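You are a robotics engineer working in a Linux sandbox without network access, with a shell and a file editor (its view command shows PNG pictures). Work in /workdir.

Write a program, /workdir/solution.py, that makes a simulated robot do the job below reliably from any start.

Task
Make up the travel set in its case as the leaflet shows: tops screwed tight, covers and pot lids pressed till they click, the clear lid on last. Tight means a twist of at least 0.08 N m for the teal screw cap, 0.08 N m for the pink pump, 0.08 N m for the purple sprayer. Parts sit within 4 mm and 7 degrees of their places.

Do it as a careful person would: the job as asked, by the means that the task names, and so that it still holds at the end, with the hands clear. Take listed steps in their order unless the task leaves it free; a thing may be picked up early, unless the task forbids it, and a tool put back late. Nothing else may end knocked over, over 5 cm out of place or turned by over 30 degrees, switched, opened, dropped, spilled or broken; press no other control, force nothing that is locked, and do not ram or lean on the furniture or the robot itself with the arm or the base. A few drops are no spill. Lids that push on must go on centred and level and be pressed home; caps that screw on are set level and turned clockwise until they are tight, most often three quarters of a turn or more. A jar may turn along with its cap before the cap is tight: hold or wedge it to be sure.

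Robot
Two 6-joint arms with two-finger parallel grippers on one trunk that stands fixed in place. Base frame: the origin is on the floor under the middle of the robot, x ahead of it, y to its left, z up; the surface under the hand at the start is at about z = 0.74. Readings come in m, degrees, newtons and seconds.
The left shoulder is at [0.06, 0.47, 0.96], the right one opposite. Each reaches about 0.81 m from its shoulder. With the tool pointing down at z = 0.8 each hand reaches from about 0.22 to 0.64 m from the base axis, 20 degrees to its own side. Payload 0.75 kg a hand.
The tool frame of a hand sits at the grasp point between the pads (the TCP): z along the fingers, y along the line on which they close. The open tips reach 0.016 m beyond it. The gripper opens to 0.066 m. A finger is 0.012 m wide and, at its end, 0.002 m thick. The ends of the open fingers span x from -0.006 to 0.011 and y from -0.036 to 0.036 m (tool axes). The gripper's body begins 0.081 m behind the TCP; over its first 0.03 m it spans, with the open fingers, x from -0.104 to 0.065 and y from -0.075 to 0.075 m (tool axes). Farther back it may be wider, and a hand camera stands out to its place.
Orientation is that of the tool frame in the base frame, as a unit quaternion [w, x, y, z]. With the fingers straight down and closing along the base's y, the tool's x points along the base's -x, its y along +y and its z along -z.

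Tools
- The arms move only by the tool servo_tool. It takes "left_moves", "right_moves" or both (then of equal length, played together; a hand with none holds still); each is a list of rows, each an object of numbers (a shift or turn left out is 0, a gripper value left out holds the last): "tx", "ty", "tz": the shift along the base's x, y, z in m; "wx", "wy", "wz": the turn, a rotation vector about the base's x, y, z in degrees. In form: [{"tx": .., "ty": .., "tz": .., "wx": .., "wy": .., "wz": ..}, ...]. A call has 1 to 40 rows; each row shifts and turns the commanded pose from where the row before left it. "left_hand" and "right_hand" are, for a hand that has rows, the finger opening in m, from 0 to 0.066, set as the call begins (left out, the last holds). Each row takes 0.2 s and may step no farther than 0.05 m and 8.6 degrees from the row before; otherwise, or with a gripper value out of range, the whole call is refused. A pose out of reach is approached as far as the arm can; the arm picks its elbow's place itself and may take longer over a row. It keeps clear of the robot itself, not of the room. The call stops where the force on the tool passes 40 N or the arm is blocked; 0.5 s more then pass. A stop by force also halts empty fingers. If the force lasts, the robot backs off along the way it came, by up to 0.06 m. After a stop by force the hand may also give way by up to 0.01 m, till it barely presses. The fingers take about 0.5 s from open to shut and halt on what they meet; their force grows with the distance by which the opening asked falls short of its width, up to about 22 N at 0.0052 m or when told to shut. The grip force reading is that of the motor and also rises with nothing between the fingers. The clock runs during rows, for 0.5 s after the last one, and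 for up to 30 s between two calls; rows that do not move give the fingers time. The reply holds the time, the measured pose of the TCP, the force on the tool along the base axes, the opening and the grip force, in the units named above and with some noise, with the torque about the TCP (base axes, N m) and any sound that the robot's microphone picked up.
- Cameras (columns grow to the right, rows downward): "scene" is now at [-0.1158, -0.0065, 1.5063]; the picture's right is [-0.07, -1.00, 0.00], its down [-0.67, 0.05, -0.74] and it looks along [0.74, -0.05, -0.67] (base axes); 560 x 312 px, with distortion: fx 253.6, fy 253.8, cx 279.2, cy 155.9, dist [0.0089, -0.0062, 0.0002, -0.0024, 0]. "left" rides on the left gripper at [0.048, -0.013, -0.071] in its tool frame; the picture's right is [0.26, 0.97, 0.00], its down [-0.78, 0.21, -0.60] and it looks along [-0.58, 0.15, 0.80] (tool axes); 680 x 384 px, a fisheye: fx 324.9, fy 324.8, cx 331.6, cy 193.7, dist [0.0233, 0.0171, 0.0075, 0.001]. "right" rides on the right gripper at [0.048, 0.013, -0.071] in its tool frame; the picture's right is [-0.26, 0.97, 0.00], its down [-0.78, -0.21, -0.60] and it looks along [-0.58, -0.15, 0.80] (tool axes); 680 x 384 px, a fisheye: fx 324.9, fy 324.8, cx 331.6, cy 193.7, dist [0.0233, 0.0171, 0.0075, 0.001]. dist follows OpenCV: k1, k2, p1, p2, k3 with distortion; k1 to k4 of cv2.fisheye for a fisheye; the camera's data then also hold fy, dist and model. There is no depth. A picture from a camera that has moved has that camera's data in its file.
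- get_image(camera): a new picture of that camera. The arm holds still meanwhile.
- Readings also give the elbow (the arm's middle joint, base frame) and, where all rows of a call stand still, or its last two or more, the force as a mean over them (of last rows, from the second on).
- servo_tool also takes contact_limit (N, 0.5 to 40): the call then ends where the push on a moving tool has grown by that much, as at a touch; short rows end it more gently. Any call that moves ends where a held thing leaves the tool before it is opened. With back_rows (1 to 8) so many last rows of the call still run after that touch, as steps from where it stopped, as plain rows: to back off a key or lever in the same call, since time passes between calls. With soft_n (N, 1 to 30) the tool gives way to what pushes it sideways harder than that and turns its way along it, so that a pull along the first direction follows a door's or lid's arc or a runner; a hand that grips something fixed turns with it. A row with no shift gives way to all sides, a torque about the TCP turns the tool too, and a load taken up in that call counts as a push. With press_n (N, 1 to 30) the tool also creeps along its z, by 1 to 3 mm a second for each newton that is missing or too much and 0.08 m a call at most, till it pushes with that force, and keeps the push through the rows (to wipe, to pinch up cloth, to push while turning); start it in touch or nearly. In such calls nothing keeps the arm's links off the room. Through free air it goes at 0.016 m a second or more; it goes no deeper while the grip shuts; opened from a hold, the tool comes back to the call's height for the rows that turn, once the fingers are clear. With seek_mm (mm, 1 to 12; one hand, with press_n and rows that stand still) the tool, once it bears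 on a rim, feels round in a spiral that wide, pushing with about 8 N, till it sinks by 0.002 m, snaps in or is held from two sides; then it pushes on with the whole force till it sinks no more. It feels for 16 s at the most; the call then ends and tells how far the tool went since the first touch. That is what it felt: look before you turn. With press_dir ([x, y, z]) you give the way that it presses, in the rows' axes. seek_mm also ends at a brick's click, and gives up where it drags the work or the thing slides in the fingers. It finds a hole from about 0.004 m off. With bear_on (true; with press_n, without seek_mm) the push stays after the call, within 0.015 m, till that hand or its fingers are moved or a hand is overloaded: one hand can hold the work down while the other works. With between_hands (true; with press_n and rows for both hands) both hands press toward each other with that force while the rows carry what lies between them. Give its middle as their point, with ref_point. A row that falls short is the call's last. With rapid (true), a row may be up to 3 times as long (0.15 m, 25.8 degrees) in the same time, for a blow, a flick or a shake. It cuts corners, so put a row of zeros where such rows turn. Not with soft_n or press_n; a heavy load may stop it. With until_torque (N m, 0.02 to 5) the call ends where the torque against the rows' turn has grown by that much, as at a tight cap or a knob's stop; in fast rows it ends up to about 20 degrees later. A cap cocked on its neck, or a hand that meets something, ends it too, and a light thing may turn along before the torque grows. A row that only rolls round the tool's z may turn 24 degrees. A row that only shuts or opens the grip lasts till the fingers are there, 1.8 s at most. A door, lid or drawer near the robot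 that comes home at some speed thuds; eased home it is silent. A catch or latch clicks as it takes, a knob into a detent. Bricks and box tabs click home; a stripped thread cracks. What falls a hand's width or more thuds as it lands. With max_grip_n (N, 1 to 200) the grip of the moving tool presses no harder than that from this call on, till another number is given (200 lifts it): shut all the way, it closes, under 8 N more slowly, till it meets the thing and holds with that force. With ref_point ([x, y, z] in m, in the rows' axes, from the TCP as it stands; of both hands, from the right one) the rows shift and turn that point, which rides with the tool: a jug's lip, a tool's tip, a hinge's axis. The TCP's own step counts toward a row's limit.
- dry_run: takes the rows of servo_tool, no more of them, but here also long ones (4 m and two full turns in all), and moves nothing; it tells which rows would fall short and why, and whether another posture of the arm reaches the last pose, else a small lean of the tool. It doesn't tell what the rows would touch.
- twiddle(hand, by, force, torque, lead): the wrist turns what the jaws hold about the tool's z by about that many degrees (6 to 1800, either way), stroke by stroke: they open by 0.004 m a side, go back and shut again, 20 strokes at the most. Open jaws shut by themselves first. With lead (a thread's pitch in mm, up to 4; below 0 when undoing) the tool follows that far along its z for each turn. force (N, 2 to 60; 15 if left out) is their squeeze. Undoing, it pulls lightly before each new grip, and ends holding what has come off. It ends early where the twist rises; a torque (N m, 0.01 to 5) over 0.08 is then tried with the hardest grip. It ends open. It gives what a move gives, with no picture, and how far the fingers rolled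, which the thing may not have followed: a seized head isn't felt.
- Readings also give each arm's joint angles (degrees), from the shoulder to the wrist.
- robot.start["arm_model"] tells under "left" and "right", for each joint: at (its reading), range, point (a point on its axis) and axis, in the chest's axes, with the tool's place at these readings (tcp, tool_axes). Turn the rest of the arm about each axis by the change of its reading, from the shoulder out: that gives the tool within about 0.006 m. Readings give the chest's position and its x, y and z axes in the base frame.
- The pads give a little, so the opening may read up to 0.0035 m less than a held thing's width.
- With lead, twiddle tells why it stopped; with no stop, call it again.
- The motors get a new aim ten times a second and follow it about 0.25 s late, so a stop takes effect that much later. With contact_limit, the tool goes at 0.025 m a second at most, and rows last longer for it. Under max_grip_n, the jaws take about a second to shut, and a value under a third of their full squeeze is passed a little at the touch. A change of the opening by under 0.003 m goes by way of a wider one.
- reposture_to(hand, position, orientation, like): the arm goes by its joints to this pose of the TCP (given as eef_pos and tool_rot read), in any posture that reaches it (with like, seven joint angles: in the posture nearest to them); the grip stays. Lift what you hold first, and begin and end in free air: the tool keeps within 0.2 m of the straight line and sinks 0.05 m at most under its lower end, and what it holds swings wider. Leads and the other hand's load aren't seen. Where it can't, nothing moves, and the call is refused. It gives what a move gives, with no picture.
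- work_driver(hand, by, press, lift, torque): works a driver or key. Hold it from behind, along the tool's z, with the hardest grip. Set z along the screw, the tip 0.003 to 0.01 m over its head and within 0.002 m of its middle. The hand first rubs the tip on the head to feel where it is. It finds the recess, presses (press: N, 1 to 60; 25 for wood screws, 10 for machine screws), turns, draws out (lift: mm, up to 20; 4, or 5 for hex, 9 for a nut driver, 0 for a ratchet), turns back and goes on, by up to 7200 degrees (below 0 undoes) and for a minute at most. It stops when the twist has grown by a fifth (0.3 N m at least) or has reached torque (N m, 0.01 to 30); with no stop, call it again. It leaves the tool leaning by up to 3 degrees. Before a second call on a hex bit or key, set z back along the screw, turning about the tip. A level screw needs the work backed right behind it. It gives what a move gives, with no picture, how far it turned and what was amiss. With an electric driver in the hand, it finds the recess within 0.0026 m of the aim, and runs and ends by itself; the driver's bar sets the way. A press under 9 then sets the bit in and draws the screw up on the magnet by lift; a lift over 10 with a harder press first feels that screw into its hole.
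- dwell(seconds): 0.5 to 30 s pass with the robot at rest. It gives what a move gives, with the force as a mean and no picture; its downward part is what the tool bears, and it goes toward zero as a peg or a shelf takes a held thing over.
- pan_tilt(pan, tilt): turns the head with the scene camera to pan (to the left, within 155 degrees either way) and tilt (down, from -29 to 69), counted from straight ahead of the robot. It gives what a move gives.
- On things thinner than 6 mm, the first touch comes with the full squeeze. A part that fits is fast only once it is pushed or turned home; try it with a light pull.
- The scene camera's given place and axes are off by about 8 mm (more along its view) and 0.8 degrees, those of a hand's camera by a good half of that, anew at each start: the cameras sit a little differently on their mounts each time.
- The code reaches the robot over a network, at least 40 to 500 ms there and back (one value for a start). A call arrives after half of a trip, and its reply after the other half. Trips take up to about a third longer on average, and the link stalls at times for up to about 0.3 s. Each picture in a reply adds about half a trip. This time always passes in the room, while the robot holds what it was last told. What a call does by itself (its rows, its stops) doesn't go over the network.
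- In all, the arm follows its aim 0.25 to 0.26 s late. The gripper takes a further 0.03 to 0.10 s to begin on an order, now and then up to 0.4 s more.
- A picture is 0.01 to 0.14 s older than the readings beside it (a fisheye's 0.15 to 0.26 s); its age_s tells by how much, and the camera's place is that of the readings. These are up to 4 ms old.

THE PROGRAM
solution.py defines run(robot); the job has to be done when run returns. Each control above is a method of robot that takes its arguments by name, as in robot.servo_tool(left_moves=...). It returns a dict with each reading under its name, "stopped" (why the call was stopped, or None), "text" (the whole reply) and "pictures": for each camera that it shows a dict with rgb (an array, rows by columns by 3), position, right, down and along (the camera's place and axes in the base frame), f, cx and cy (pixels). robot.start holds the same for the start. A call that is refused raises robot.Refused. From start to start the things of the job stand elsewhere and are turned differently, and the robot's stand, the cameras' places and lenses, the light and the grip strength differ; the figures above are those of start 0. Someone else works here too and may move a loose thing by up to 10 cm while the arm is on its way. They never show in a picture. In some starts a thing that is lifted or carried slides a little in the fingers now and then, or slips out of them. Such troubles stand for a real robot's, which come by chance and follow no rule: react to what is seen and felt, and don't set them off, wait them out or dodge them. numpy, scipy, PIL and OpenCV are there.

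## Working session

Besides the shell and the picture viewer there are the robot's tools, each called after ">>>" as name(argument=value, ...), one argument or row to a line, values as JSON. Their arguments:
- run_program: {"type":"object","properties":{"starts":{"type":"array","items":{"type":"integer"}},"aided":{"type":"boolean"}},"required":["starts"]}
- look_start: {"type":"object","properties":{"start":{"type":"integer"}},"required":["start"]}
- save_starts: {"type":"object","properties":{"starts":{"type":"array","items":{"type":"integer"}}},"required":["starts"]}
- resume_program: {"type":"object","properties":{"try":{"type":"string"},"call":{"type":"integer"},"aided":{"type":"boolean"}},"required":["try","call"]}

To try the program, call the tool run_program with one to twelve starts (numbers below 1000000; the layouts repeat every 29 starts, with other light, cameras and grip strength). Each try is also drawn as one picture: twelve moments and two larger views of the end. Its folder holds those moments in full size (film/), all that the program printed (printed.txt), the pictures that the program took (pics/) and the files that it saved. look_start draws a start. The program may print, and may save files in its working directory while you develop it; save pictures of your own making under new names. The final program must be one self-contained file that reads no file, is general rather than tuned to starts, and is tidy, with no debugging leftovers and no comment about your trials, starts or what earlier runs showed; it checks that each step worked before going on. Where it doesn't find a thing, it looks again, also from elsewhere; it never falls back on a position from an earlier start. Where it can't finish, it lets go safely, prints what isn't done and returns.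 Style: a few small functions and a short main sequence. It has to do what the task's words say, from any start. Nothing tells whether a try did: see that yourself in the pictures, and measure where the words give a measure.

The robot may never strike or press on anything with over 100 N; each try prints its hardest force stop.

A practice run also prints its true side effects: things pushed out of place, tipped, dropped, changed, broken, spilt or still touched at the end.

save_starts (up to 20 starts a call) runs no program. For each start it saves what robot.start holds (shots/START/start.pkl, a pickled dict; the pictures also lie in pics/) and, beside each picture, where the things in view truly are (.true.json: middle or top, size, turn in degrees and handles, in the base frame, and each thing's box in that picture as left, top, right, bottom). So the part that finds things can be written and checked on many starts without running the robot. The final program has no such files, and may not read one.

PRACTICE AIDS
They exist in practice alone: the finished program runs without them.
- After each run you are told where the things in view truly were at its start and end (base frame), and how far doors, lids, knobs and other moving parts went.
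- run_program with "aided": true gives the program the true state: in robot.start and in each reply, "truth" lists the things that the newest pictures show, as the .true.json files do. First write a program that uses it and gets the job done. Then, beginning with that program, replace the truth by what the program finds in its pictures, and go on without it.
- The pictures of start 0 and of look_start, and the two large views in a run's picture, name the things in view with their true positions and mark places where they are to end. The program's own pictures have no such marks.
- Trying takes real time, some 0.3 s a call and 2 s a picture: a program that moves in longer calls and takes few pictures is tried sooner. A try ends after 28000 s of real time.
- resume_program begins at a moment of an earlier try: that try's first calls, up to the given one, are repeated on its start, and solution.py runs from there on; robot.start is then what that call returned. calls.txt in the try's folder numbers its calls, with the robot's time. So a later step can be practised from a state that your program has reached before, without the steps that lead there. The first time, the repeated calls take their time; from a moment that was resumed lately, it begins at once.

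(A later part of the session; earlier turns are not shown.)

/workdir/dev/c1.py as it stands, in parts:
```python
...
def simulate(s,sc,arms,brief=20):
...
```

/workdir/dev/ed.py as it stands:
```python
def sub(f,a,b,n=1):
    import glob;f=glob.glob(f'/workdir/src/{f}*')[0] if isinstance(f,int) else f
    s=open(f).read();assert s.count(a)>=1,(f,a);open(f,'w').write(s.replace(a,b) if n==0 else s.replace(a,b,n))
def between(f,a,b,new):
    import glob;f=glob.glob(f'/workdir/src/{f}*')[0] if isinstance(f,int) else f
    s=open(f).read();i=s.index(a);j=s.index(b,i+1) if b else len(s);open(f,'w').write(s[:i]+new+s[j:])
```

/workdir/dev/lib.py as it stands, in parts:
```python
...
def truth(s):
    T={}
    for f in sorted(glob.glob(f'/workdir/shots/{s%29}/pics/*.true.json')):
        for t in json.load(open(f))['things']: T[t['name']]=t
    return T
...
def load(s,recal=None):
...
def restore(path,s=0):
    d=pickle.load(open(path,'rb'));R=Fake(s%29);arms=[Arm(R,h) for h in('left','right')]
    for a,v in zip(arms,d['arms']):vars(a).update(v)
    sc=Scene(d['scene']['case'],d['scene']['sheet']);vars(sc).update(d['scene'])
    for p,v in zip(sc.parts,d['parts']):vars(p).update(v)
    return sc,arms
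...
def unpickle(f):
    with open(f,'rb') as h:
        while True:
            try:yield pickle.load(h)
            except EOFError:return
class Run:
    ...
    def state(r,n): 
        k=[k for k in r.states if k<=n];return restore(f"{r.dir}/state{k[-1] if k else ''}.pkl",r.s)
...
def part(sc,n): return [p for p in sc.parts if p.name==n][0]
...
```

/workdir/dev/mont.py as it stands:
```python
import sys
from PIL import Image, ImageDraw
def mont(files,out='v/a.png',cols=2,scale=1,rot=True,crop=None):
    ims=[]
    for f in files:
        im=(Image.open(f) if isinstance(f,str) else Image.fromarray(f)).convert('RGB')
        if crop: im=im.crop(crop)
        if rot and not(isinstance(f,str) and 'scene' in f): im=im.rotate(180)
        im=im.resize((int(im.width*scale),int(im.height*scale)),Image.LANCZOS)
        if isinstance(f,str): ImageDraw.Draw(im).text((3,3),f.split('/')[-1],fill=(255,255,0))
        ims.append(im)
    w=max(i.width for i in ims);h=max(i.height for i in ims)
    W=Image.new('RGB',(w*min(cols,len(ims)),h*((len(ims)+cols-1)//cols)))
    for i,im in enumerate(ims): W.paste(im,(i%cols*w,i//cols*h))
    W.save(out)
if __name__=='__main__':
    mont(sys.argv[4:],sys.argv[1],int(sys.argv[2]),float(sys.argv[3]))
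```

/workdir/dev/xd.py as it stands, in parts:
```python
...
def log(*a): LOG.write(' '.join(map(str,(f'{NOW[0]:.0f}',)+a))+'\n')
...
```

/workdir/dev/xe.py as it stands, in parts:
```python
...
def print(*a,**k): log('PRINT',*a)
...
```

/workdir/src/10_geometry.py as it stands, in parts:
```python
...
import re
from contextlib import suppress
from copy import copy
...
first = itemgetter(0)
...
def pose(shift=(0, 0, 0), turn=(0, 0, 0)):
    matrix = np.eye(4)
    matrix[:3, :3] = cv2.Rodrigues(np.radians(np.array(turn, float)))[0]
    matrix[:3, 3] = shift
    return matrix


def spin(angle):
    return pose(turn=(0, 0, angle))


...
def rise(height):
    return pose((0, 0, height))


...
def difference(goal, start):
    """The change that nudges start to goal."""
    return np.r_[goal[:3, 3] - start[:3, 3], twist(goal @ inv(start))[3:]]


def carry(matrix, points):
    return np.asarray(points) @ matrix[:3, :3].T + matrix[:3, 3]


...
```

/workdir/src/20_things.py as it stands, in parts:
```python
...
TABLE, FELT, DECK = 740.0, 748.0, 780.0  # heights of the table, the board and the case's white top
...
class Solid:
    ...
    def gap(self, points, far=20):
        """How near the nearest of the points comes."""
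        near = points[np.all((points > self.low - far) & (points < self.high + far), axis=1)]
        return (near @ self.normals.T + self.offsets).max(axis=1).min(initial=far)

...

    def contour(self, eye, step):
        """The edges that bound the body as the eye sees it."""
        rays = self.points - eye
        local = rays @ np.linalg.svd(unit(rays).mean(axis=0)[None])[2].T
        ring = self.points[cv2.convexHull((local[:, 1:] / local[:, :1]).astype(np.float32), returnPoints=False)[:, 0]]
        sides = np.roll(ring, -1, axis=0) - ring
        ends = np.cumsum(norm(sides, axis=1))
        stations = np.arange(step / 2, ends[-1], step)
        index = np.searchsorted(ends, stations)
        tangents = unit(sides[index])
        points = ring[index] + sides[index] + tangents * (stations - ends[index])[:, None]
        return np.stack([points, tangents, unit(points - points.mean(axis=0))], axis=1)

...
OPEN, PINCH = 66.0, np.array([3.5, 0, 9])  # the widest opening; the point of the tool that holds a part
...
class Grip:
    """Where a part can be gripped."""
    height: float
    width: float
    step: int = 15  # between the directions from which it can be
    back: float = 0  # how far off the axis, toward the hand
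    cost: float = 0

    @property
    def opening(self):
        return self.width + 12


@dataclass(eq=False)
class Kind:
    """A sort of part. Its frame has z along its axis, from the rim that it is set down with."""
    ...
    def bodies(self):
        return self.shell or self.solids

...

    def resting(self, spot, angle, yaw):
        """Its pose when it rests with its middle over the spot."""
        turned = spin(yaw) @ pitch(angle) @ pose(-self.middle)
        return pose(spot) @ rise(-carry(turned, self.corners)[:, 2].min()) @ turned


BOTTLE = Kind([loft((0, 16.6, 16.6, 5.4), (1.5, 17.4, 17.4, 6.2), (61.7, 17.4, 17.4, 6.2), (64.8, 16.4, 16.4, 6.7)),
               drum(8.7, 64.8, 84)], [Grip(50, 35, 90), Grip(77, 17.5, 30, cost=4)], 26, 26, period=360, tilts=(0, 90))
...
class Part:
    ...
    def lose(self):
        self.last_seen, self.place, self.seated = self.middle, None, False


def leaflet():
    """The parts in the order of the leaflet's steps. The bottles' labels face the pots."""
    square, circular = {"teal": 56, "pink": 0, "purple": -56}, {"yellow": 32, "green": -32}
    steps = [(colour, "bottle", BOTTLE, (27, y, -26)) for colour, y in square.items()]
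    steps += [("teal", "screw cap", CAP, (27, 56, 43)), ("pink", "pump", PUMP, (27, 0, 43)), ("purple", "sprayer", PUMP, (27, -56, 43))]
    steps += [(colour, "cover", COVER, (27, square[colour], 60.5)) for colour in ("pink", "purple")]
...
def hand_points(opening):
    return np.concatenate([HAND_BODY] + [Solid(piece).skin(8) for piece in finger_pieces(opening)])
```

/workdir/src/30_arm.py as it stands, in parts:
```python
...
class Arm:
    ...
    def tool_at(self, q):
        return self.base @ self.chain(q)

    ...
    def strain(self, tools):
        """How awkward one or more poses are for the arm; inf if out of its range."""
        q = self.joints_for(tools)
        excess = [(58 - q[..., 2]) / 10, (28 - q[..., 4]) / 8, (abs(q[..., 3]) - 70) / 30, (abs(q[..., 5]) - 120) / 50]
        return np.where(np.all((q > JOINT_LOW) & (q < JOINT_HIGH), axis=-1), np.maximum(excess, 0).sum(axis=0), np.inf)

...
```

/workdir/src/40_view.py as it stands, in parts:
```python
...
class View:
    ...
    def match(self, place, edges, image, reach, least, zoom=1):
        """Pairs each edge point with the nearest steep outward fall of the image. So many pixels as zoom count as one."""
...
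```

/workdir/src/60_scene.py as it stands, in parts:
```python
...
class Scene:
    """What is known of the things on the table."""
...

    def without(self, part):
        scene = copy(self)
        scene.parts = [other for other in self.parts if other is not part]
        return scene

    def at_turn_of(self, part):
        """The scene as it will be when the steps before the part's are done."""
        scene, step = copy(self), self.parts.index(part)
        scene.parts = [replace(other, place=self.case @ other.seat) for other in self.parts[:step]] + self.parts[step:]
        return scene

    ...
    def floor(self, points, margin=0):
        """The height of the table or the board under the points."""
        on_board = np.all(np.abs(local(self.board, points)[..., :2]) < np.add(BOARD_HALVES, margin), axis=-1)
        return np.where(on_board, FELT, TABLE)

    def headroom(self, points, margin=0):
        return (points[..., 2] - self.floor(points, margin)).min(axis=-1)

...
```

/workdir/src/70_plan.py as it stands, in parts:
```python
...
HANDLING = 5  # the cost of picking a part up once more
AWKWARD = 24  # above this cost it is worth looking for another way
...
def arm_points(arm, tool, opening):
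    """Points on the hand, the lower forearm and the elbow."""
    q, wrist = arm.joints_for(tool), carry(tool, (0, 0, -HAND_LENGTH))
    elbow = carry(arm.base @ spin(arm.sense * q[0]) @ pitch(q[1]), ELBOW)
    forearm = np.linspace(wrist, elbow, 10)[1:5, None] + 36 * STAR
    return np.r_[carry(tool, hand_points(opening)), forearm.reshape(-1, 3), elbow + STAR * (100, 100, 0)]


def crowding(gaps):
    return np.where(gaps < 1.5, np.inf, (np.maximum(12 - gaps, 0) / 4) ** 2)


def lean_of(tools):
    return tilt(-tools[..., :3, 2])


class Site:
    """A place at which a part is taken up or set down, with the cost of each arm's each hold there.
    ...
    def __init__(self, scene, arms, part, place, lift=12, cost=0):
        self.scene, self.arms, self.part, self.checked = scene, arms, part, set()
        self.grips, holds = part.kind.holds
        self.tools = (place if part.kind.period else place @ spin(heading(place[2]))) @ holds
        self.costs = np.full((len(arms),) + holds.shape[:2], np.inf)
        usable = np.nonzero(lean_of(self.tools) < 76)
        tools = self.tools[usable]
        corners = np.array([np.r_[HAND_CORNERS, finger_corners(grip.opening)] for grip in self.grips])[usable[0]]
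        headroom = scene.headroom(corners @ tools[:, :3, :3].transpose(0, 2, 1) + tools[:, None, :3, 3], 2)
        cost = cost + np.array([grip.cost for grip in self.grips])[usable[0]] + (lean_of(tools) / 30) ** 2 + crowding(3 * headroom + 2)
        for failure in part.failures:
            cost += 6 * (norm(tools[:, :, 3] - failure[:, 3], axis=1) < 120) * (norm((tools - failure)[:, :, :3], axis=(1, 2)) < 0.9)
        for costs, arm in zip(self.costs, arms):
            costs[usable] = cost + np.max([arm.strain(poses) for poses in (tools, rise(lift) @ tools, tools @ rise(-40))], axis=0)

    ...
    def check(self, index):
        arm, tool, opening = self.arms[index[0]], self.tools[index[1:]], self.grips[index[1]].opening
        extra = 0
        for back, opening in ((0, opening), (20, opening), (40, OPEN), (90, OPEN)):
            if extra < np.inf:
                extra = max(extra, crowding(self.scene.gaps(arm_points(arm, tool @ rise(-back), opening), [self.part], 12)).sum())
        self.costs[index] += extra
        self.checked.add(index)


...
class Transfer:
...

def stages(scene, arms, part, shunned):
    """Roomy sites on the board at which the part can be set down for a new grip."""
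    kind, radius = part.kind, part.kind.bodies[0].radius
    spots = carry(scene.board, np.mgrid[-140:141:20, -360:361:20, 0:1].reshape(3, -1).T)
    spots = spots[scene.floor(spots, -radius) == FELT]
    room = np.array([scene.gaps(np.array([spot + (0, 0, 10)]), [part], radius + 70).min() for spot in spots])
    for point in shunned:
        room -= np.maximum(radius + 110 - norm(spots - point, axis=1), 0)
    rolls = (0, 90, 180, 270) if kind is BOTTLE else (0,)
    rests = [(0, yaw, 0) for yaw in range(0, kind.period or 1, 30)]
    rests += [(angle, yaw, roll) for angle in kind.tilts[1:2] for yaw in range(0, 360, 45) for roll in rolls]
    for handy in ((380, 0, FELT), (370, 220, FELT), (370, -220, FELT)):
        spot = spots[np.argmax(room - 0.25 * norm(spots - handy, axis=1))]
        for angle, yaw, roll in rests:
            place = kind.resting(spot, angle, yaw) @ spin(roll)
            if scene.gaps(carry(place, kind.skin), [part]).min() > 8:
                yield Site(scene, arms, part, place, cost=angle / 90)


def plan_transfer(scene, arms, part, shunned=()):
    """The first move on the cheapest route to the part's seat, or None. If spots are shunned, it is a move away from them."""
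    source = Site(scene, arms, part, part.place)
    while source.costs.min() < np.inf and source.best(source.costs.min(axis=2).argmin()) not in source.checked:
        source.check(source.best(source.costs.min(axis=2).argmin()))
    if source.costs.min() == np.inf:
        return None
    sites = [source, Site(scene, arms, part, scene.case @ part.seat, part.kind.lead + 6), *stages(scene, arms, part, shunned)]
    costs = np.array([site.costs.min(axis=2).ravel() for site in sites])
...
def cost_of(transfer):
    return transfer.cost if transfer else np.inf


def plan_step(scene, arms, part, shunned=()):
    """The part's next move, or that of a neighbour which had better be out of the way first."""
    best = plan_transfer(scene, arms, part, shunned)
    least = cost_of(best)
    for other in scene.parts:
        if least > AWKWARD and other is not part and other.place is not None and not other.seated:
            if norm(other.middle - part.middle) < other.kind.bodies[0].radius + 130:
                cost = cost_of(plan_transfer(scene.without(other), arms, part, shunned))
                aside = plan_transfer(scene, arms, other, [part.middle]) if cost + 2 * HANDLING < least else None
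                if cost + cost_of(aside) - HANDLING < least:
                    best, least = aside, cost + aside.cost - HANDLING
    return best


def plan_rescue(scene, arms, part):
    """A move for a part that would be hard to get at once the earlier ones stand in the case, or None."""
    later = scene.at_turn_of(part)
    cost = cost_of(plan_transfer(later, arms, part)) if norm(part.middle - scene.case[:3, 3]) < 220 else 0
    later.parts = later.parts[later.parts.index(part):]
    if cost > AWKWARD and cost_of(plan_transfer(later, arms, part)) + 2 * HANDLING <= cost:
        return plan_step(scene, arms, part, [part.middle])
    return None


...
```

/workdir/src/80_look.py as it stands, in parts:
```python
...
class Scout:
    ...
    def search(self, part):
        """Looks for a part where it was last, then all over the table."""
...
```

```bash
cd /workdir; python - <<'E'
exec(open('dev/ed.py').read())
sub(10,"from contextlib import suppress","from contextlib import contextmanager, suppress")
sub(20,'''    def contour(self, eye, step):''','''    def exits(self, points, ways):
        """How far on lines through the points leave the body (-inf if they miss it), and how squarely."""
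        rates = ways @ self.normals.T + 1e-12
        crossings = -(points @ self.normals.T + self.offsets) / rates
        enter, leave = np.where(rates < 0, crossings, -np.inf).max(axis=1), np.where(rates > 0, crossings, np.inf)
        face = np.arange(len(points)), leave.argmin(axis=1)
        return np.where(enter < leave[face], leave[face], -np.inf), rates[face]

    def contour(self, eye, step):''')
between(20,'''    cost: float = 0

    @property
    def opening''','''@dataclass(eq=False)
class Kind''','''    cost: float = 0
    play: float = 12  # between the open fingers

    @property
    def opening(self):
        return self.width + self.play


''')
sub(20,'''    def resting(self, spot''','''    def pinched(self, holds):
        """For any poses of the tool on it: each centred, the width between the fingertips, and how squarely they meet it."""
        tips = np.array([(holds @ (x, 0, z, 1))[:, :3] for x, z in ((1.5, 14), (5.5, 14), (3.5, 10.5))])
        exits = np.array([[[solid.exits(tip, side * holds[:, :3, 1]) for tip in tips] for side in (1, -1)] for solid in self.bodies])
        reach, squareness = np.take_along_axis(exits, exits[None, :, :, :, :1].argmax(axis=1), 0)[0].clip(-99).transpose(2, 0, 1, 3)
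        (left, right), even = reach.max(axis=1), (np.ptp(reach, axis=1) < 2.5).all(axis=0) & (reach > -99).all(axis=(0, 1))
        centred = holds.copy()
        centred[:, :3, 3] += holds[:, :3, 1] * (left - right)[:, None] / 2
        return centred, left + right, squareness.mean(axis=1).min(axis=0) * even

    def resting(self, spot''')
sub(20,'''        self.last_seen, self.place, self.seated = self.middle, None, False
''','''        self.last_seen, self.place, self.seated = self.middle, None, False

    @contextmanager
    def supposed_at(self, place):
        actual, self.place = self.place, place
        yield
        self.place = actual
''')
between(60,"    def without(self","    def at_turn_of","")
sub(70,'''def lean_of(tools):''','''def approach_gaps(scene, arm, part, tool, opening):
    """How near the arm comes to the things about, at some stations on its way to the part."""
    for back, width in ((0, opening), (20, opening), (45, opening), (90, OPEN)):
        yield scene.gaps(arm_points(arm, tool @ rise(-back), width), [part], 12)


def bad_record(part, tools):
    """The cost of poses like those that have failed."""
    return sum(6 * (norm(tools[:, :, 3] - failure[:, 3], axis=1) < 120) * (norm((tools - failure)[:, :, :3], axis=(1, 2)) < 0.9)
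               for failure in part.failures)


def lean_of(tools):''')
between(70,"        for failure in part.failures:\n            cost +=","        for costs, arm in zip","        cost += bad_record(part, tools)\n")
between(70,"        for back, opening in ((0, opening), (20, opening), (40, OPEN)","        self.costs[index] += extra",'''        for gaps in approach_gaps(self.scene, arm, self.part, tool, opening):
            extra = max(extra, crowding(gaps).sum())
            if extra == np.inf:
                break
''')
between(70,"def stages(","def plan_transfer",'''def roomy_spots(scene, part, shunned):
    """A few handy spots on the board with room for the part."""
    radius = part.kind.bodies[0].radius
    spots = carry(scene.board, np.mgrid[-140:141:20, -360:361:20, 0:1].reshape(3, -1).T)
    spots = spots[scene.floor(spots, -radius) == FELT]
    room = np.array([scene.gaps(np.array([spot + (0, 0, 10)]), [part], radius + 70).min() for spot in spots])
    for point in shunned:
        room -= np.maximum(radius + 110 - norm(spots - point, axis=1), 0)
    return [spots[np.argmax(room - 0.25 * norm(spots - (370, y, FELT), axis=1))] for y in (0, 220, -220)]


def stages(scene, arms, part, shunned):
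    """Sites at which the part can be set down for a new grip."""
    kind = part.kind
    rolls = (0, 90, 180, 270) if kind is BOTTLE else (0,)
    rests = [(0, yaw, 0) for yaw in range(0, kind.period or 1, 30)]
    rests += [(angle, yaw, roll) for angle in kind.tilts[1:2] for yaw in range(0, 360, 45) for roll in rolls]
    for spot, (angle, yaw, roll) in itertools.product(roomy_spots(scene, part, shunned), rests):
        place = kind.resting(spot, angle, yaw) @ spin(roll)
        if angle in kind.tilts and scene.gaps(carry(place, kind.skin), [part]).min() > 8:
            yield Site(scene, arms, part, place, cost=angle / 90)


''')
sub(70,"def plan_transfer(scene","def plan_route(scene")
between(70,"def plan_step(","def plan_rescue",'''def pinch_costs(scene, arm, part, holds, count):
    """Cost, pose on the part and grip for so many of the poses as pinch it with the fingertips."""
    holds, widths, squareness = part.kind.pinched(holds)
    tools = part.place @ holds
    costs = np.where((squareness > 0.88) & (widths < 55), 50 * (1 - squareness), np.inf)
    costs += arm.strain(tools) / 2 + (lean_of(tools) / 45) ** 2 + bad_record(part, tools)
    for k in np.nonzero(costs < np.inf)[0][:count]:
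        grip = Grip(0, round(widths[k]), play=8)
        hand = carry(holds[k], hand_points(grip.opening))
        lacks = [3 - scene.headroom(carry(part.place, hand)), 3 - min(solid.gap(hand, 3) for solid in part.kind.bodies)]
        if max(lacks) < 3:
            lacks.append(2.4 - 0.3 * min(map(min, approach_gaps(scene, arm, part, tools[k], grip.opening))))
            yield costs[k] + np.sum(np.maximum(lacks, 0) ** 2), holds[k], grip


def best_pinch(scene, arm, part):
    """Searches among all poses of the tool, at random and ever more closely round the best."""
    random, holds = np.random.default_rng(0), np.tile(np.eye(4), (30000, 1, 1))
    holds[:, :3, :3] = Rotation.random(len(holds), random_state=0).as_matrix()
    holds[:, :3, 3] = random.uniform(*random.choice([(body.low, body.high) for body in part.kind.bodies], len(holds)).transpose(1, 0, 2))
    holds = holds @ pose(-PINCH)
    holds = holds[(lean_of(part.place @ holds) < 70) & (arm.strain(part.place @ holds) < np.inf)]
    best = sorted(pinch_costs(scene, arm, part, holds, 500), key=first) if len(holds) else []
    for spread in (3, 2, 2, 1, 1, 0.5) if best else ():
        changes = [pose(PINCH + change[:3], 2.5 * change[3:]) @ pose(-PINCH) for change in random.normal(0, spread, (800, 6))]
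        holds = random.choice([hold for _, hold, _ in best[:8]], len(changes)) @ changes
        best = sorted([*best, *pinch_costs(scene, arm, part, holds, 100)], key=first)
    return best[0] if best else (np.inf, None, None)


def plan_fetch(scene, arms, part, shunned):
    """A move that gets the part out of a tight corner with whatever hold the fingertips can get, or None."""
    cost, hold, grip, arm = min(((*best_pinch(scene, arm, part), arm) for arm in arms), key=first)
    if cost > AWKWARD:
        return None
    options = []
    for spot, yaw in itertools.product(roomy_spots(scene, part, shunned), range(0, 360, 30)):
        turned = spin(yaw) @ pose(-part.middle) @ part.place
        goal = pose(spot) @ rise(1 - carry(turned, part.kind.corners)[:, 2].min()) @ turned
        gaps = [scene.gaps(carry(goal, part.kind.skin), [part]) - 5, *approach_gaps(scene, arm, part, goal @ hold, grip.opening)]
        options.append((arm.strain(goal @ hold) + max(crowding(each).sum() for each in gaps) + abs(goal[1, 3]) / 200, goal))
    extra, goal = min(options, key=first)
    with part.supposed_at(goal):
        cost += extra + 2 * HANDLING + cost_of(plan_route(scene, arms, part))
    return Transfer(part, arm, grip, hold, goal, False, cost) if cost < np.inf else None


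def plan_transfer(scene, arms, part, shunned=()):
    route = plan_route(scene, arms, part, shunned)
    return route if cost_of(route) < AWKWARD else min(route, plan_fetch(scene, arms, part, shunned), key=cost_of)


def plan_step(scene, arms, part, shunned=()):
    """The part's next move, or that of another which had better be out of its way first."""
    best, spots = plan_transfer(scene, arms, part, shunned), [part.middle, (scene.case @ part.seat)[:3, 3]]
    least = cost_of(best)
    for other in scene.parts:
        loose = other is not part and other.place is not None and not other.seated
        if least > AWKWARD and loose and np.any(norm(other.middle - spots, axis=1) < other.kind.bodies[0].radius + np.array([110, 50])):
            with other.supposed_at(None):
                helps = cost_of(plan_transfer(scene, arms, part, shunned)) + 2 * HANDLING < least
            aside = plan_transfer(scene, arms, other, spots) if helps else None
            if aside:
                with other.supposed_at(aside.goal):
                    cost = cost_of(plan_transfer(scene, arms, part, shunned)) + 2 * HANDLING
                best, least = (aside, cost) if cost < least else (best, least)
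    return best


''')
E
cat > dev/c9.py <<'E'
__name__='x';exec(open('dev/c1.py').read())
def getscene(s):
    g=sorted(glob.glob(f'runs/*_start{s}/state.pkl'))
    if g:return restore(g[-1],s)
    V,case,T,sv,A=load(s);P,sh=pickle.load(open(f'data/sc{s}.pk','rb'));sc=Scene(case,sh)
    for p,(pl,c) in zip(sc.parts,P):p.place=pl
    return sc,list(A.values())
for x in sys.argv[1:]:
    if ':' not in x:simulate(int(x),*getscene(int(x)),22);continue
    s,n=x.split(':');sc,arms=getscene(int(s));p=part(sc,n);t0=time.time()
    c,H,g,a=min(((*best_pinch(sc,a,p),a) for a in arms),key=first);T=p.place@H;_,w,q=p.kind.pinched(H[None]);pts=carry(T,hand_points(g.opening))
    print(x,f'{time.time()-t0:.1f}s cost {c:.1f} gaps',np.round(list(map(min,approach_gaps(sc,a,p,T,g.opening))),1),f'skew {np.degrees(np.arccos(q[0])):.0f} w {w[0]:.1f} floor {sc.headroom(pts):.1f} lean {lean_of(T):.0f} at',carry(H,(3.5,0,12)).round(),'axial %.2f'%H[2,1],'strain %.1f'%a.strain(T))
E
time python dev/c9.py "6:green pot lid" "7:teal screw cap" "7:pink pump" "9:pink pump" "0:green pot lid" "5:purple sprayer" "8:pink pump" "18:teal screw cap" 2>&1 | cut -c1-300
```

```text
6:green pot lid 2.9s cost 0.9 gaps [ 7.7  8.3 11.6 12. ] skew 5 w 39.5 floor 8.0 lean 31 at [ 0.  0. 10.] axial 0.04 strain 0.4
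7:teal screw cap 2.4s cost 10.6 gaps [-0.4  0.9  8.4 12. ] skew 18 w 27.8 floor 2.7 lean 27 at [ 1. -0. 13.] axial -0.26 strain 2.6
7:pink pump 1.9s cost 0.6 gaps [ 8. 12. 12. 12.] skew 6 w 25.8 floor 4.7 lean 23 at [-1. -0. 14.] axial -0.01 strain 0.2
9:pink pump 2.0s cost 3.4 gaps [ 4.9  8.9 12.  12. ] skew 10 w 42.2 floor 9.8 lean 10 at [-5.  5. 21.] axial 0.98 strain 3.4
0:green pot lid 1.8s cost 2.0 gaps [ 6.6  6.7 10.4 12. ] skew 6 w 39.3 floor 5.8 lean 33 at [-1. -1. 13.] axial 0.03 strain 2.0
5:purple sprayer 2.3s cost 0.9 gaps [ 7.6 12.  12.  12. ] skew 4 w 41.1 floor 12.7 lean 38 at [-5. -4. 20.] axial -1.00 strain 0.1
8:pink pump 2.6s cost 1.6 gaps [ 7.4 12.  12.  12. ] skew 6 w 41.5 floor 9.1 lean 40 at [-3. -6. 20.] axial -0.99 strain 1.0
18:teal screw cap 2.3s cost 1.3 gaps [ 7.7 12.  12.  12. ] skew 9 w 26.2 floor 3.1 lean 7 at [ 1. -1. 12.] axial 0.13 strain 1.2
real	0m18.950s
user	0m18.924s
sys	0m0.146s
```

```bash
cd /workdir; (OMP_NUM_THREADS=1 python dev/c9.py 0 1 2 3 4 5 6 7 8 9 10 13 14 16 18 21 25 > v/plan.txt 2>&1 &) ; CAP=7000 dev/lg 130 033_start4 . | sed -n '1,400p' | awk '$1>=470 && $1<=660' | head -70; sed -n '/== purple sprayer/,/== purple sprayer/p' runs/033_start4/log.txt | sed -E 's/ +/ /g' | cut -c1-130 | head -40
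```

```text
474 refit #67 [-0.1 0.5 0 0 0 0] 0.98/234 ERR [1 0.6 -0.1] t90/90
476 refit #68 [0.2 0.3 0 0 0 0.1] 0.96/455 ERR [1.2 0.9 -0.1] t90/90
484 set_down 
487 check_hold #69 [-0.6 -0.3 1.1 0 -0.5 0] 0.91/167 w24.4 ERR [0.7 1.6 -1.5] t105/105
495 == pink pump call 267
495 pick pink pump R10 a-60 l44>60 c20
498 refit #70 [0.5 2.5 0.1 -14.2 -0.3 -1.8] 0.90/115 ERR [1.3 3.6 -4.1] t90/105
501 refit #71 [0 -1.6 0 0.1 0 -0.8] 0.87/245 ERR [1.4 2 -4.1] t90/105
516 check_hold #72 [0.2 -0.4 -1.4 0 -5.2 0] 0.64/47 w24.0 ERR [1.6 2.8 -0.2] t5/15
516 sight_seat [-0.6 0.7 0.6 0 0 -0.1] 0.95/104 0.38/6
528 wiggle 
536 wiggle 
545 sink False [0.6 0.5 43.4 0.9 -0.2 -0.2]
548 check_hold #73 [-0.8 -0.2 -0.2 0.2 -4.6 0.4] 0.69/51 w24.2 ERR [1.3 3.2 -0] t5/14
548 sight_seat [-0.9 0.8 0.8 0 0 0] 0.96/103 0.57/13
556 wiggle 
565 wiggle 
573 sink False [1.1 -1 44.3 0.5 -0.2 -0.3]
576 check_hold #74 [-1.2 0.2 0.7 0.1 -3.5 0.2] 0.87/66 w24.1 ERR [1.8 3.4 -1.7] t4/9
576 sight_seat [-0.8 1.2 0.9 0 0 0] 0.94/91 0.57/13
582 wiggle 
590 wiggle 
598 sink False [0.4 0.9 60.6 0.5 -0.4 0.1]
601 check_hold #75 [-0.3 0 0.2 0 -1 0] 0.82/65 w24.2 ERR [1.4 2.9 -1.8] t1/5
601 sight_seat [-0.8 1.1 0.6 0.1 0 0.1] 0.93/77 0.70/23
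617 sink True [1.5 0.1 26 0.3 0 -0.2]
618 check_hold #76 [0.4 0.1 0.3 0 0.7 -0.1] 0.65/20 w24.2 ERR [1.6 3.8 -1.6] t1/4
618 sight_seat [0 0 0 0 0 0] 0.76/32 0.62/18
626 wiggle 
633 sink True [-1.7 0.2 6 0.1 -0.3 0.2]
639 == pink pump call 347
649 sight_seat [-0.6 -2.3 0.2 0.1 0 -0.5] 0.96/151 0.64/32
764 == purple sprayer call 403
764 pick purple sprayer R10 a70 l43>70 c16
773 refit #84 [ 6.1 -5.8 2.3 3.5 -1.4 -7.4] 0.89/177 ERR [-1.1 -1.5 7.2] t114/105
776 refit #85 [ 0.3 0. 0.4 0.3 -0.6 -0.6] 0.89/353 ERR [-0.8 -1.5 7.6] t115/105
788 check_hold #86 [-0.9 0.3 2.2 0. -5. -0.1] 0.58/66 w23.6 ERR [-7.2 0.3 -1.9] t4/10
788 sight_seat [0. 0. 0. 0. 0. 0.] 0.00/0 0.00/0
800 wiggle 
807 wiggle 
815 sink False [ 2.3 -2.1 44.2 0.8 0.7 -0.5]
818 check_hold #87 [-1.6 -0. 1.7 -0. -3. 0.1] 0.72/84 w23.5 ERR [-4.6 0.5 -0.1] t3/5
818 sight_seat [0. 0. 0. 0. 0. 0.] 0.00/0 0.00/0
825 wiggle 
832 wiggle 
839 sink False [ 1.1 -0.5 71.5 0.9 0.1 -0.6]
842 check_hold #88 [-0.9 -0.1 1.2 -0. -1.4 0. ] 0.79/92 w23.5 ERR [-2.3 0.6 -0. ] t1/2
842 sight_seat [0. 0. 0. 0. 0. 0.] 0.00/0 0.00/0
857 sink True [ 0.5 1.2 23.6 0.4 0.3 0.1]
858 check_hold #89 [-0.7 -0.1 1.1 -0. -1.2 0. ] 0.90/76 w23.5 ERR [-1.8 0.6 0.5] t1/0
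858 sight_seat [ 0.1 1.3 -0.1 0. 0. -0.1] 0.00/0 0.73/57
866 sink True [ 0.5 0.4 6.6 0.6 0.4 -0.2]
871 == purple sprayer call 463
```

```bash
cd /workdir; cat > dev/k1.py <<'E'
import glob,re,sys,collections
R=collections.defaultdict(list)
for f in sorted(glob.glob(f'runs/{sys.argv[1]}/log.txt')):
    s=f.split('start')[1].split('/')[0]
    for l in open(f):
        m=re.match(r'\d+ pick (\w+) ([a-z ]+) ([LR])\S+ a(\S+)',l)
        if m:kind=m[2];tag=f'{s}{m[3]}{m[4]}';w=''
        if 'wiggle' in l:w+='w'
        m=re.search(r'sink (\w+) \[(.*)\]',l)
        if m:
            v=[float(x) for x in m[2].split()];R[kind].append(f"{tag}{w}{'' if m[1]=='True' else '!!'}({v[0]:.1f},{v[1]:.1f},{v[2]:.0f})");w=''
for k,v in R.items():print(k,' '.join(v))
E
python dev/k1.py '033*'; python - <<'E'
exec(open('dev/lib.py').read())
print(sorted(t['tilt'] for s in range(29) for n,t in truth(s).items() if n in('pink pump','purple sprayer')))
E
sed -n '/== clear lid/,$p' runs/033_start9/log.txt | sed -E 's/ +/ /g' | cut -c1-130; cat v/plan.txt
```

```text
bottle 2L-20(-0.5,-0.2,-1) 2L-30(-0.2,0.3,2) 2R-30(0.5,0.5,0) 3L-20(1.4,-1.2,2) 3L-30(0.4,0.0,2) 3L-40(-0.7,-1.2,0) 4L0(-0.8,0.3,0) 4L-10(0.7,0.9,-1) 4L-20(0.8,-0.5,-1) 6L-10(0.6,-0.7,0) 6L50(0.7,0.7,1) 6L30(0.4,-0.1,0) 7L0(-0.9,0.3,0) 7L0ww!!(4.0,-3.9,29) 7L0(0.9,-0.5,-0) 7L10(-0.8,-0.9,1) 9L0(0.4,-0.3,-0) 9L-10(0.3,-0.5,0) 9L-10w(1.7,-0.3,0)
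screw cap 2L20(-0.5,0.9,5) 3L20(0.5,0.3,5) 4L0(-0.6,0.6,6) 6L10(0.1,-1.2,5) 9L40(0.7,-0.4,6)
pump 2R70(-0.0,-0.7,22) 2R70(0.5,-0.3,7) 3R50(-0.1,2.9,25) 3R50(-0.4,-1.5,6) 4R-60ww!!(0.6,0.5,43) 4R-60ww!!(1.1,-1.0,44) 4R-60ww!!(0.4,0.9,61) 4R-60(1.5,0.1,26) 4R-60w(-1.7,0.2,6) 6R60(0.3,-1.2,21) 6R60(0.0,-0.9,6)
sprayer 2R60(-0.5,-0.6,24) 2R60(0.2,-0.2,6) 3R60(-1.5,0.6,21) 3R60(-0.2,-0.0,7) 4R70ww!!(2.3,-2.1,44) 4R70ww!!(1.1,-0.5,72) 4R70(0.5,1.2,24) 4R70(0.5,0.4,7) 6L-70(0.6,1.7,22) 6L-70(0.7,0.3,6) 7L70(-0.9,2.4,19) 7L70(0.9,-0.0,6) 9R70(-1.2,0.9,22) 9R70(0.5,-0.0,6)
cover 2R40(-0.4,-0.4,15) 2R40ww!!(1.5,0.8,15) 2R40(-0.6,-0.1,16) 2R40(-0.5,1.3,3) 2R20(1.2,0.2,16) 2R20(0.6,0.7,2) 3L30(-0.6,0.1,16) 3L30(0.7,-0.9,3) 3R30(0.4,-0.1,16) 3R30ww!!(1.6,2.2,7) 3R30(1.2,0.7,15) 3R30(1.2,0.7,2) 4L-30(0.9,-0.3,15) 4L-30ww!!(1.3,-1.9,6) 4L-30(0.2,0.1,16) 4L-30(-0.6,0.2,3) 4R40(-1.7,0.9,16) 4R40ww!!(2.3,1.1,12) 4R40(-1.4,1.4,16) 4R40w(-1.4,-0.8,3) 6L40(0.2,-0.4,15) 6L40(-0.0,-0.5,2) 6R-40(0.8,1.2,16) 6R-40(-0.6,-0.6,2) 7L20(1.1,-1.8,15) 7L20(1.0,-0.4,1) 9L20(-0.3,-1.4,15) 9L20(-0.1,0.2,2)
pot 2L10(0.2,0.5,-1) 2R20(1.1,0.0,2) 3R30(0.6,-0.3,-0) 3R20(1.9,0.6,-1) 4L20(0.5,0.0,1) 4L10ww!!(2.4,-6.7,18) 4L10(0.6,0.3,1) 6L10(0.3,-0.9,-0) 6L10(0.5,0.6,-1) 7L0(0.2,-0.5,-1) 7L-10(-0.1,-1.3,1) 9L0(-0.9,0.3,1) 9L-10(0.3,0.8,-0)
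pot lid 2L10(0.0,0.0,0) 2R20(-0.6,-0.5,1) 3R30(-0.7,-0.9,1) 3L20(1.3,-0.6,2) 4L20(-0.5,0.5,2) 4R40(-0.0,0.6,4) 6R40(-0.3,0.4,1) 7L0(0.5,-1.5,0) 7L-10ww!!(4.1,-3.0,7) 7L-10(-1.0,0.8,0) 9L0ww!!(1.3,-3.7,11) 9L0(2.3,-1.4,5) 9L-10(-0.3,-0.3,2)
lid 2L-50(0.8,1.4,26) 2L-50(0.8,-0.1,2) 3L-50(-1.5,-0.5,27) 3L-50(-0.6,1.5,2) 4L-20(0.9,0.4,24) 4L-20(-0.2,-0.3,-1) 6L-50(-1.8,-0.3,24) 6L-50(-0.3,0.6,0) 7L20(-4.7,-2.1,25) 7L20(0.2,-0.7,0) 9L-20ww!!(-1.0,2.3,50) 9L-20ww!!(1.0,-0.9,86) 9L-20(-1.9,0.7,24) 9L-20w(1.8,-1.2,-0)
[88, 88, 88, 88, 88, 88, 88, 88, 88, 88, 88, 88, 88, 88, 88, 88, 88, 88, 88, 88, 88, 88, 88, 88, 88, 88, 88, 88, 88, 88, 88, 88, 88, 88, 88, 88, 88, 88, 89, 90, 90, 90, 90, 90, 90, 90, 90, 105, 105, 105, 105, 105, 105, 105, 105, 105, 110]
827 == clear lid call 553
827 pick clear lid L128 a-20 l20>20 c7
834 refit #105 [-0.2 -0.3 0. 0. -0. 0. ] 1.19/494 ERR [-0.6 0.6 -0. ] t0/0
836 refit #106 [ 0. -0.2 -0. -0. -0. -0. ] 1.19/1001 ERR [-0.6 0.4 -0. ] t0/0
848 check_hold #107 [-1.3 -0.8 0.9 0.3 0. 0.2] 1.24/290 w13.4 ERR [-0.4 0.7 -0.8] t0/0
848 sight_seat [0. 0. 0. 0. 0. 0.] 0.50/144
856 wiggle 
864 wiggle 
883 sink False [-1. 2.3 49.8 -0.4 -1. 0.2]
886 check_hold #108 [-0. 0.2 0.1 -0.1 0. -0. ] 1.24/275 w13.4 ERR [-0.2 0.9 -1.2] t1/0
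886 sight_seat [0. 0. 0. 0. 0. 0.] 0.53/144
892 wiggle 
904 wiggle 
914 sink False [ 1. -0.9 86.4 -0.1 -0.4 -0.4]
916 check_hold #109 [-0. 0.2 0. -0. -0. -0.1] 1.24/275 w13.4 ERR [ 0.1 0.9 -1.4] t0/0
916 sight_seat [ 0.5 0.7 -1.4 0. -0.1 -0. ] 0.65/178
934 sink True [-1.9 0.7 23.5 -0. -0.1 -0.4]
935 check_hold #110 [-1. 0.2 3. -0.1 0. -0.1] 1.25/295 w13.4 ERR [-0.5 0.9 -1.6] t0/0
935 sight_seat [0. 0. 0. 0. 0. 0.] 0.34/75
944 wiggle 
952 sink True [ 1.8 -1.2 -0.1 -0.4 -0.4 -0. ]
960 end cpu 37
0 [538.  72.] 15s 18 moves
1 [498.  16.] 19s 16 moves
```

```bash
cd /workdir; cat > dev/k2.py <<'E'
exec(open('dev/lib.py').read())
np.set_printoptions(precision=1,suppress=True,linewidth=170)
d=sorted(glob.glob(f'runs/{sys.argv[1]}'))[-1];s=int(d.split('start')[1]);sc,arms=restore(sorted(glob.glob(d+'/state*.pkl'))[0],s);t0,t1=map(float,sys.argv[2:4])
for x in unpickle(d+'/drives.pkl'):
    if t0<=x['t']<=t1:
        a=arms[x['side']=='right'];G=a.tool_at(x['goal']+a.offsets);T=a.tool_at(x['reading']+a.offsets)
        by=[b for b in x['by'] if b not in('move','mv','g','glide')][0]
        print(re.sub(r' +',' ',f"{x['t']:.0f} {by} at {T[:3,3]} e {difference(T,G)[:3]} dq {np.round(100*(x['reading']-x['goal'])).astype(int)} tr {x['trail']}"))
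E
python dev/k2.py 033_start9 845 893; echo; python dev/k2.py 033_start4 1318 1346; echo;  python dev/k2.py 033_start7 208 235
```

```text
848 travel at [ 497.1 123.9 1034.9] e [-3.4 -2.5 -6. ] dq [ 30 -38 185 30 -107 -24] tr [ 1. 1. -1. 1. -1. 1.]
849 insert at [ 500.5 120.1 1009.9] e [ 0.1 3.1 -4.7] dq [-30 37 16 7 53 -41] tr [ 1. 1. 1. 1. -1. -1.]
850 settle at [ 502.5 113.2 1021. ] e [ 0.7 -0.3 2.6] dq [ -5 -25 2 13 -30 41] tr [ 1. 1. -1. 0.5 1. 1. ]
851 settle at [ 502. 115. 1016.8] e [ 2.3 -2.4 3.5] dq [ 16 27 -109 -25 -5 62] tr [-0.8 -1. 1. 1. -1. -1. ]
852 settle at [ 499.4 117.4 1014.9] e [ 2.3 -2.1 3.3] dq [ 15 18 -89 -26 -14 38] tr [-1. -1. 1. 1. -1. -1.]
853 sink at [ 499.5 118.7 1011. ] e [ 2.4 -0.7 3.1] dq [ 1 -2 -50 -21 -28 21] tr [-1. -1. 1. 1. -1. -1.]
853 sink at [ 499.8 118.8 1007.6] e [ 2.6 -0.6 3.7] dq [ -1 -9 -49 -23 -34 24] tr [-1. -1. 1. 1. -1. -1.]
854 sink at [ 500.2 118.6 1005.4] e [ 3. -0.8 4.8] dq [ 0 -8 -70 -25 -28 24] tr [-1. -1. 1. 1. -1. -1.]
855 sink at [ 499.6 119. 1002.1] e [ 2.4 -0.4 3.7] dq [ -3 -5 -56 -18 -16 27] tr [-1. -1. 1. 1. -1. -1.]
856 sink at [ 500.2 118.7 1000.8] e [ 3. -0.8 5.7] dq [ -4 -8 -86 -18 -8 26] tr [-1. -1. 1. 1. -1. -1.]
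862 wiggle at [ 500.8 118.2 1002.2] e [ 3.7 -1.2 1.4] dq [ -1 43 -97 -25 -14 52] tr [ 0. 1. -1. -1. -0.8 0.2]
863 sink at [500.3 118.6 998.5] e [ 3.2 -0.8 3.3] dq [ -4 16 -85 -17 -8 35] tr [-0. -1. 1. -0.2 -1. -1. ]
864 sink at [500.4 118.8 997. ] e [ 3.3 -0.7 5.5] dq [ -5 -6 -87 -21 -11 27] tr [ 0. -1. 1. 0. -1. -1.]
869 wiggle at [500.3 118.6 998.4] e [ 3.1 -0.9 1.4] dq [ -3 37 -89 -19 -2 85] tr [ 0. 1. -1. -1. -1. -0.1]
870 sink at [500. 118.6 994.1] e [ 2.8 -0.9 2.7] dq [ -4 23 -87 -11 3 7] tr [ 0. -0.9 1. -0.3 -1. -1. ]
871 sink at [500.1 118.6 991.9] e [ 2.9 -0.8 4.8] dq [ -5 13 -108 -16 22 12] tr [ 0. -0.9 1. 0.1 -1. -1. ]
872 sink at [500.1 118.5 989. ] e [ 2.9 -0.9 4. ] dq [ -6 16 -97 -8 12 5] tr [ 0. -0.9 1. 0.3 -1. -1. ]
873 sink at [500.2 118.5 985.3] e [ 3. -0.9 3.4] dq [ -5 10 -74 -11 -14 1] tr [ 0. -0.8 1. 0.5 -1. -1. ]
874 sink at [500.2 118.4 981.3] e [ 3.1 -1. 3. ] dq [ -6 6 -59 -5 -30 2] tr [ 0. -0.6 1. 0.8 -1. -1. ]
875 sink at [500.1 118.7 976.8] e [ 2.9 -0.8 2.5] dq [ -5 1 -41 -9 -40 24] tr [ 0. -0.3 1. 1. -1. -1. ]
876 sink at [498.4 119. 972.1] e [ 1.3 -0.5 2.3] dq [ -4 -7 -26 2 -11 -1] tr [ 0. 0.2 1. 1. -1. -1. ]
878 sink at [499.9 118.3 968.9] e [ 2.7 -1.2 3.8] dq [ -3 -13 -42 -4 -40 25] tr [ 0.1 0.9 1. 1. -1. -1. ]
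878 sink at [499. 119. 963.7] e [ 1.9 -0.5 1.8] dq [ -2 -22 10 -8 -64 13] tr [ 0.1 1. 1. 1. -1. -1. ]
880 sink at [499.5 119.3 960.3] e [ 2.4 -0.2 3.6] dq [ -5 -33 -6 -15 -53 11] tr [ 0.1 1. 1. 1. -1. -1. ]
880 sink at [499.4 119.3 956.8] e [ 2.3 -0.2 3.5] dq [ -3 -39 7 -20 -66 0] tr [ 0.1 1. 1. 1. -1. -1. ]
881 sink at [499.1 119.5 954. ] e [2. 0. 4.1] dq [ -1 -48 9 -25 -58 -1] tr [ 0.1 1. 1. 1. -1. -1. ]
882 sink at [499.2 119.5 951.3] e [2.1 0.1 4.3] dq [ -3 -55 20 -20 -70 -6] tr [ 0.1 1. 1. 1. -1. -1. ]
883 sink at [499.4 119.3 950.4] e [ 2.3 -0.1 6.1] dq [ -2 -59 -8 -24 -46 9] tr [ 0.1 1. 1. 1. -1. -1. ]
885 seat at [ 502.5 117.5 1023.3] e [2.1 0.5 4.6] dq [ -4 -26 -40 -33 -19 44] tr [ 0.2 1. -1. -1. 1. 1. ]
886 travel at [ 505.7 126.3 1044.5] e [5. 0.9 2.3] dq [ -33 58 -141 -5 15 19] tr [-1. -1. 1. 0.1 -1. -1. ]
888 insert at [ 498.2 116.5 1012.1] e [-2.2 -0.5 -2.6] dq [ 22 -30 97 -17 -46 -10] tr [ 1. -0.4 1. -1. -1. -1. ]
889 settle at [ 499.6 115.6 1020.3] e [-2.7 -1.2 3.5] dq [ 32 -58 34 -18 -5 -14] tr [ 0.2 1. -1. -1. 1. 0.2]
890 settle at [ 500.1 116. 1015.7] e [-2.1 -1.9 3.3] dq [ 28 -39 9 0 -3 7] tr [-0.6 -1. 1. -0.7 -1. -1. ]
891 settle at [ 499.3 116.5 1015.5] e [-2.8 -2. 3.4] dq [ 28 -61 48 13 -25 -5] tr [ 0. 0. 0. -1. 0. -1.]
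892 sink at [ 499.6 116.3 1015.6] e [-2.5 -2.2 7.1] dq [ 28 -51 -40 12 38 -3] tr [ 0. -0.8 1. -0.9 -1. -1. ]

1320 grip at [327. -5.7 785.6] e [-0.3 -0.5 1.7] dq [ 9 -3 -27 -13 39 -31] tr [ 0. 0. 0. -1. 1. -1.]
1321 pick at [326.4 -5.1 807.5] e [-0.9 0.2 -1.4] dq [ 9 2 25 -7 -21 -16] tr [-0. -1. -1. 0.9 1. -1. ]
1323 travel at [450.7 103.1 854.3] e [ 1.8 5.1 -0.7] dq [-43 -32 73 -20 -22 -27] tr [-1. -1. 1. 1. 1. -1.]
1326 insert at [452. 99.4 824.9] e [-0.5 1.1 -2.3] dq [ -4 13 20 -4 -8 -29] tr [-1. 1. 1. 1. -1. -0.9]
1327 insert at [452.8 98.3 821.3] e [ 0.3 0.2 -0. ] dq [ -7 21 -43 13 47 16] tr [-0.6 1. 0.6 -0.3 -1. 0.4]
1328 sink at [454.8 96.5 817.3] e [ 2.2 -1.6 3. ] dq [ -7 11 -81 9 37 32] tr [-0.6 1. 1. -0.8 -1. 1. ]
1330 sink at [454.7 96.6 816.4] e [ 2.2 -1.5 6.1] dq [ -5 -16 -92 4 79 44] tr [-0.6 1. 1. -1. -1. 1. ]
1336 wiggle at [453.5 93.3 819.3] e [ 1. -4.8 2.8] dq [ 15 26 -106 38 25 16] tr [-0. -1. -1. -1. -0.6 0.8]
1337 sink at [453.5 93.2 818.2] e [ 1. -4.9 5.9] dq [ 18 -14 -91 32 30 17] tr [-0. 0.2 -0.6 -1. -1. 1. ]
1343 wiggle at [452.7 93.7 821.5] e [ 0.2 -4.4 3.3] dq [ 20 17 -99 34 44 19] tr [-0. -1. -1. -1. -1. 1.]
1344 sink at [455. 91.4 822.3] e [ 2.4 -6.7 7.8] dq [ 20 -22 -108 28 -5 22] tr [-0. -0.2 -0.7 -1. -1. 1. ]
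1345 seat at [453.2 93.2 827.6] e [ 0.7 -4.4 1.3] dq [ 22 50 -121 16 45 10] tr [-0.1 -1. -1. 0.8 1. -1. ]

209 insert at [524.4 137.1 847.6] e [-0.9 -2.6 -0.8] dq [ 27 0 15 1 -41 -3] tr [ 1. 1. 1. -1. -1. 0.4]
210 insert at [523.2 139.2 839.8] e [-2.4 -0.6 -2.5] dq [22 29 -6 -9 39 32] tr [ 0.8 1. 1. -0.9 -1. 0.8]
211 settle at [529.9 143. 843.1] e [ 2. 3.2 -1.1] dq [-35 42 -56 -10 53 37] tr [-0.3 1. -1. -0.9 1. -0.3]
213 settle at [528.2 143.3 842.4] e [ 3.5 6.3 -1.2] dq [-75 32 -35 1 44 -6] tr [ 1. -0.9 1. -0.9 -1. 1. ]
214 settle at [526.2 139.9 842.7] e [ 3.3 6. -0.8] dq [-71 17 -16 0 27 -12] tr [ 1. -0.5 0.1 -0.9 -0.6 1. ]
215 settle at [525.6 140.2 842.9] e [ 2.8 6.4 -0.6] dq [-68 15 -15 -11 46 20] tr [ 0. 0. 0. -0.2 -0.5 1. ]
216 settle at [526.1 139.3 842.8] e [ 3.1 6. -0.7] dq [-68 17 -18 -6 36 -9] tr [ 0. 0. 0. 0.3 -1. -1. ]
218 sink at [528. 137.4 839. ] e [5. 4.1 3.1] dq [-66 -11 -41 5 7 -30] tr [ 0.1 1. 1. 0.3 -1. -0.9]
219 sink at [527.8 137.5 839.1] e [4.8 4.1 7.2] dq [-66 -23 -96 5 97 -30] tr [ 0.1 1. 1. 0.3 -1. -0.9]
225 wiggle at [526.5 137.4 840.7] e [3.6 4.1 1.6] dq [-61 19 -67 16 60 -9] tr [ 0. -1. -1. -1. -1. -0.1]
227 sink at [528.1 136.8 839. ] e [5.1 3.5 5.3] dq [-57 -27 -53 -6 23 -10] tr [-0. 0.2 1. -1. -1. -0. ]
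233 wiggle at [527.1 137.3 843. ] e [4.1 4. 4. ] dq [-56 5 -88 -6 82 21] tr [ 0.1 -0.2 -1. -1. -1. 0.3]
234 sink at [529.5 135.8 842.6] e [6.5 2.5 6.5] dq [ -58 -14 -100 -6 30 10] tr [-0. -0.3 -0.2 -1. -1. 0.3]
```

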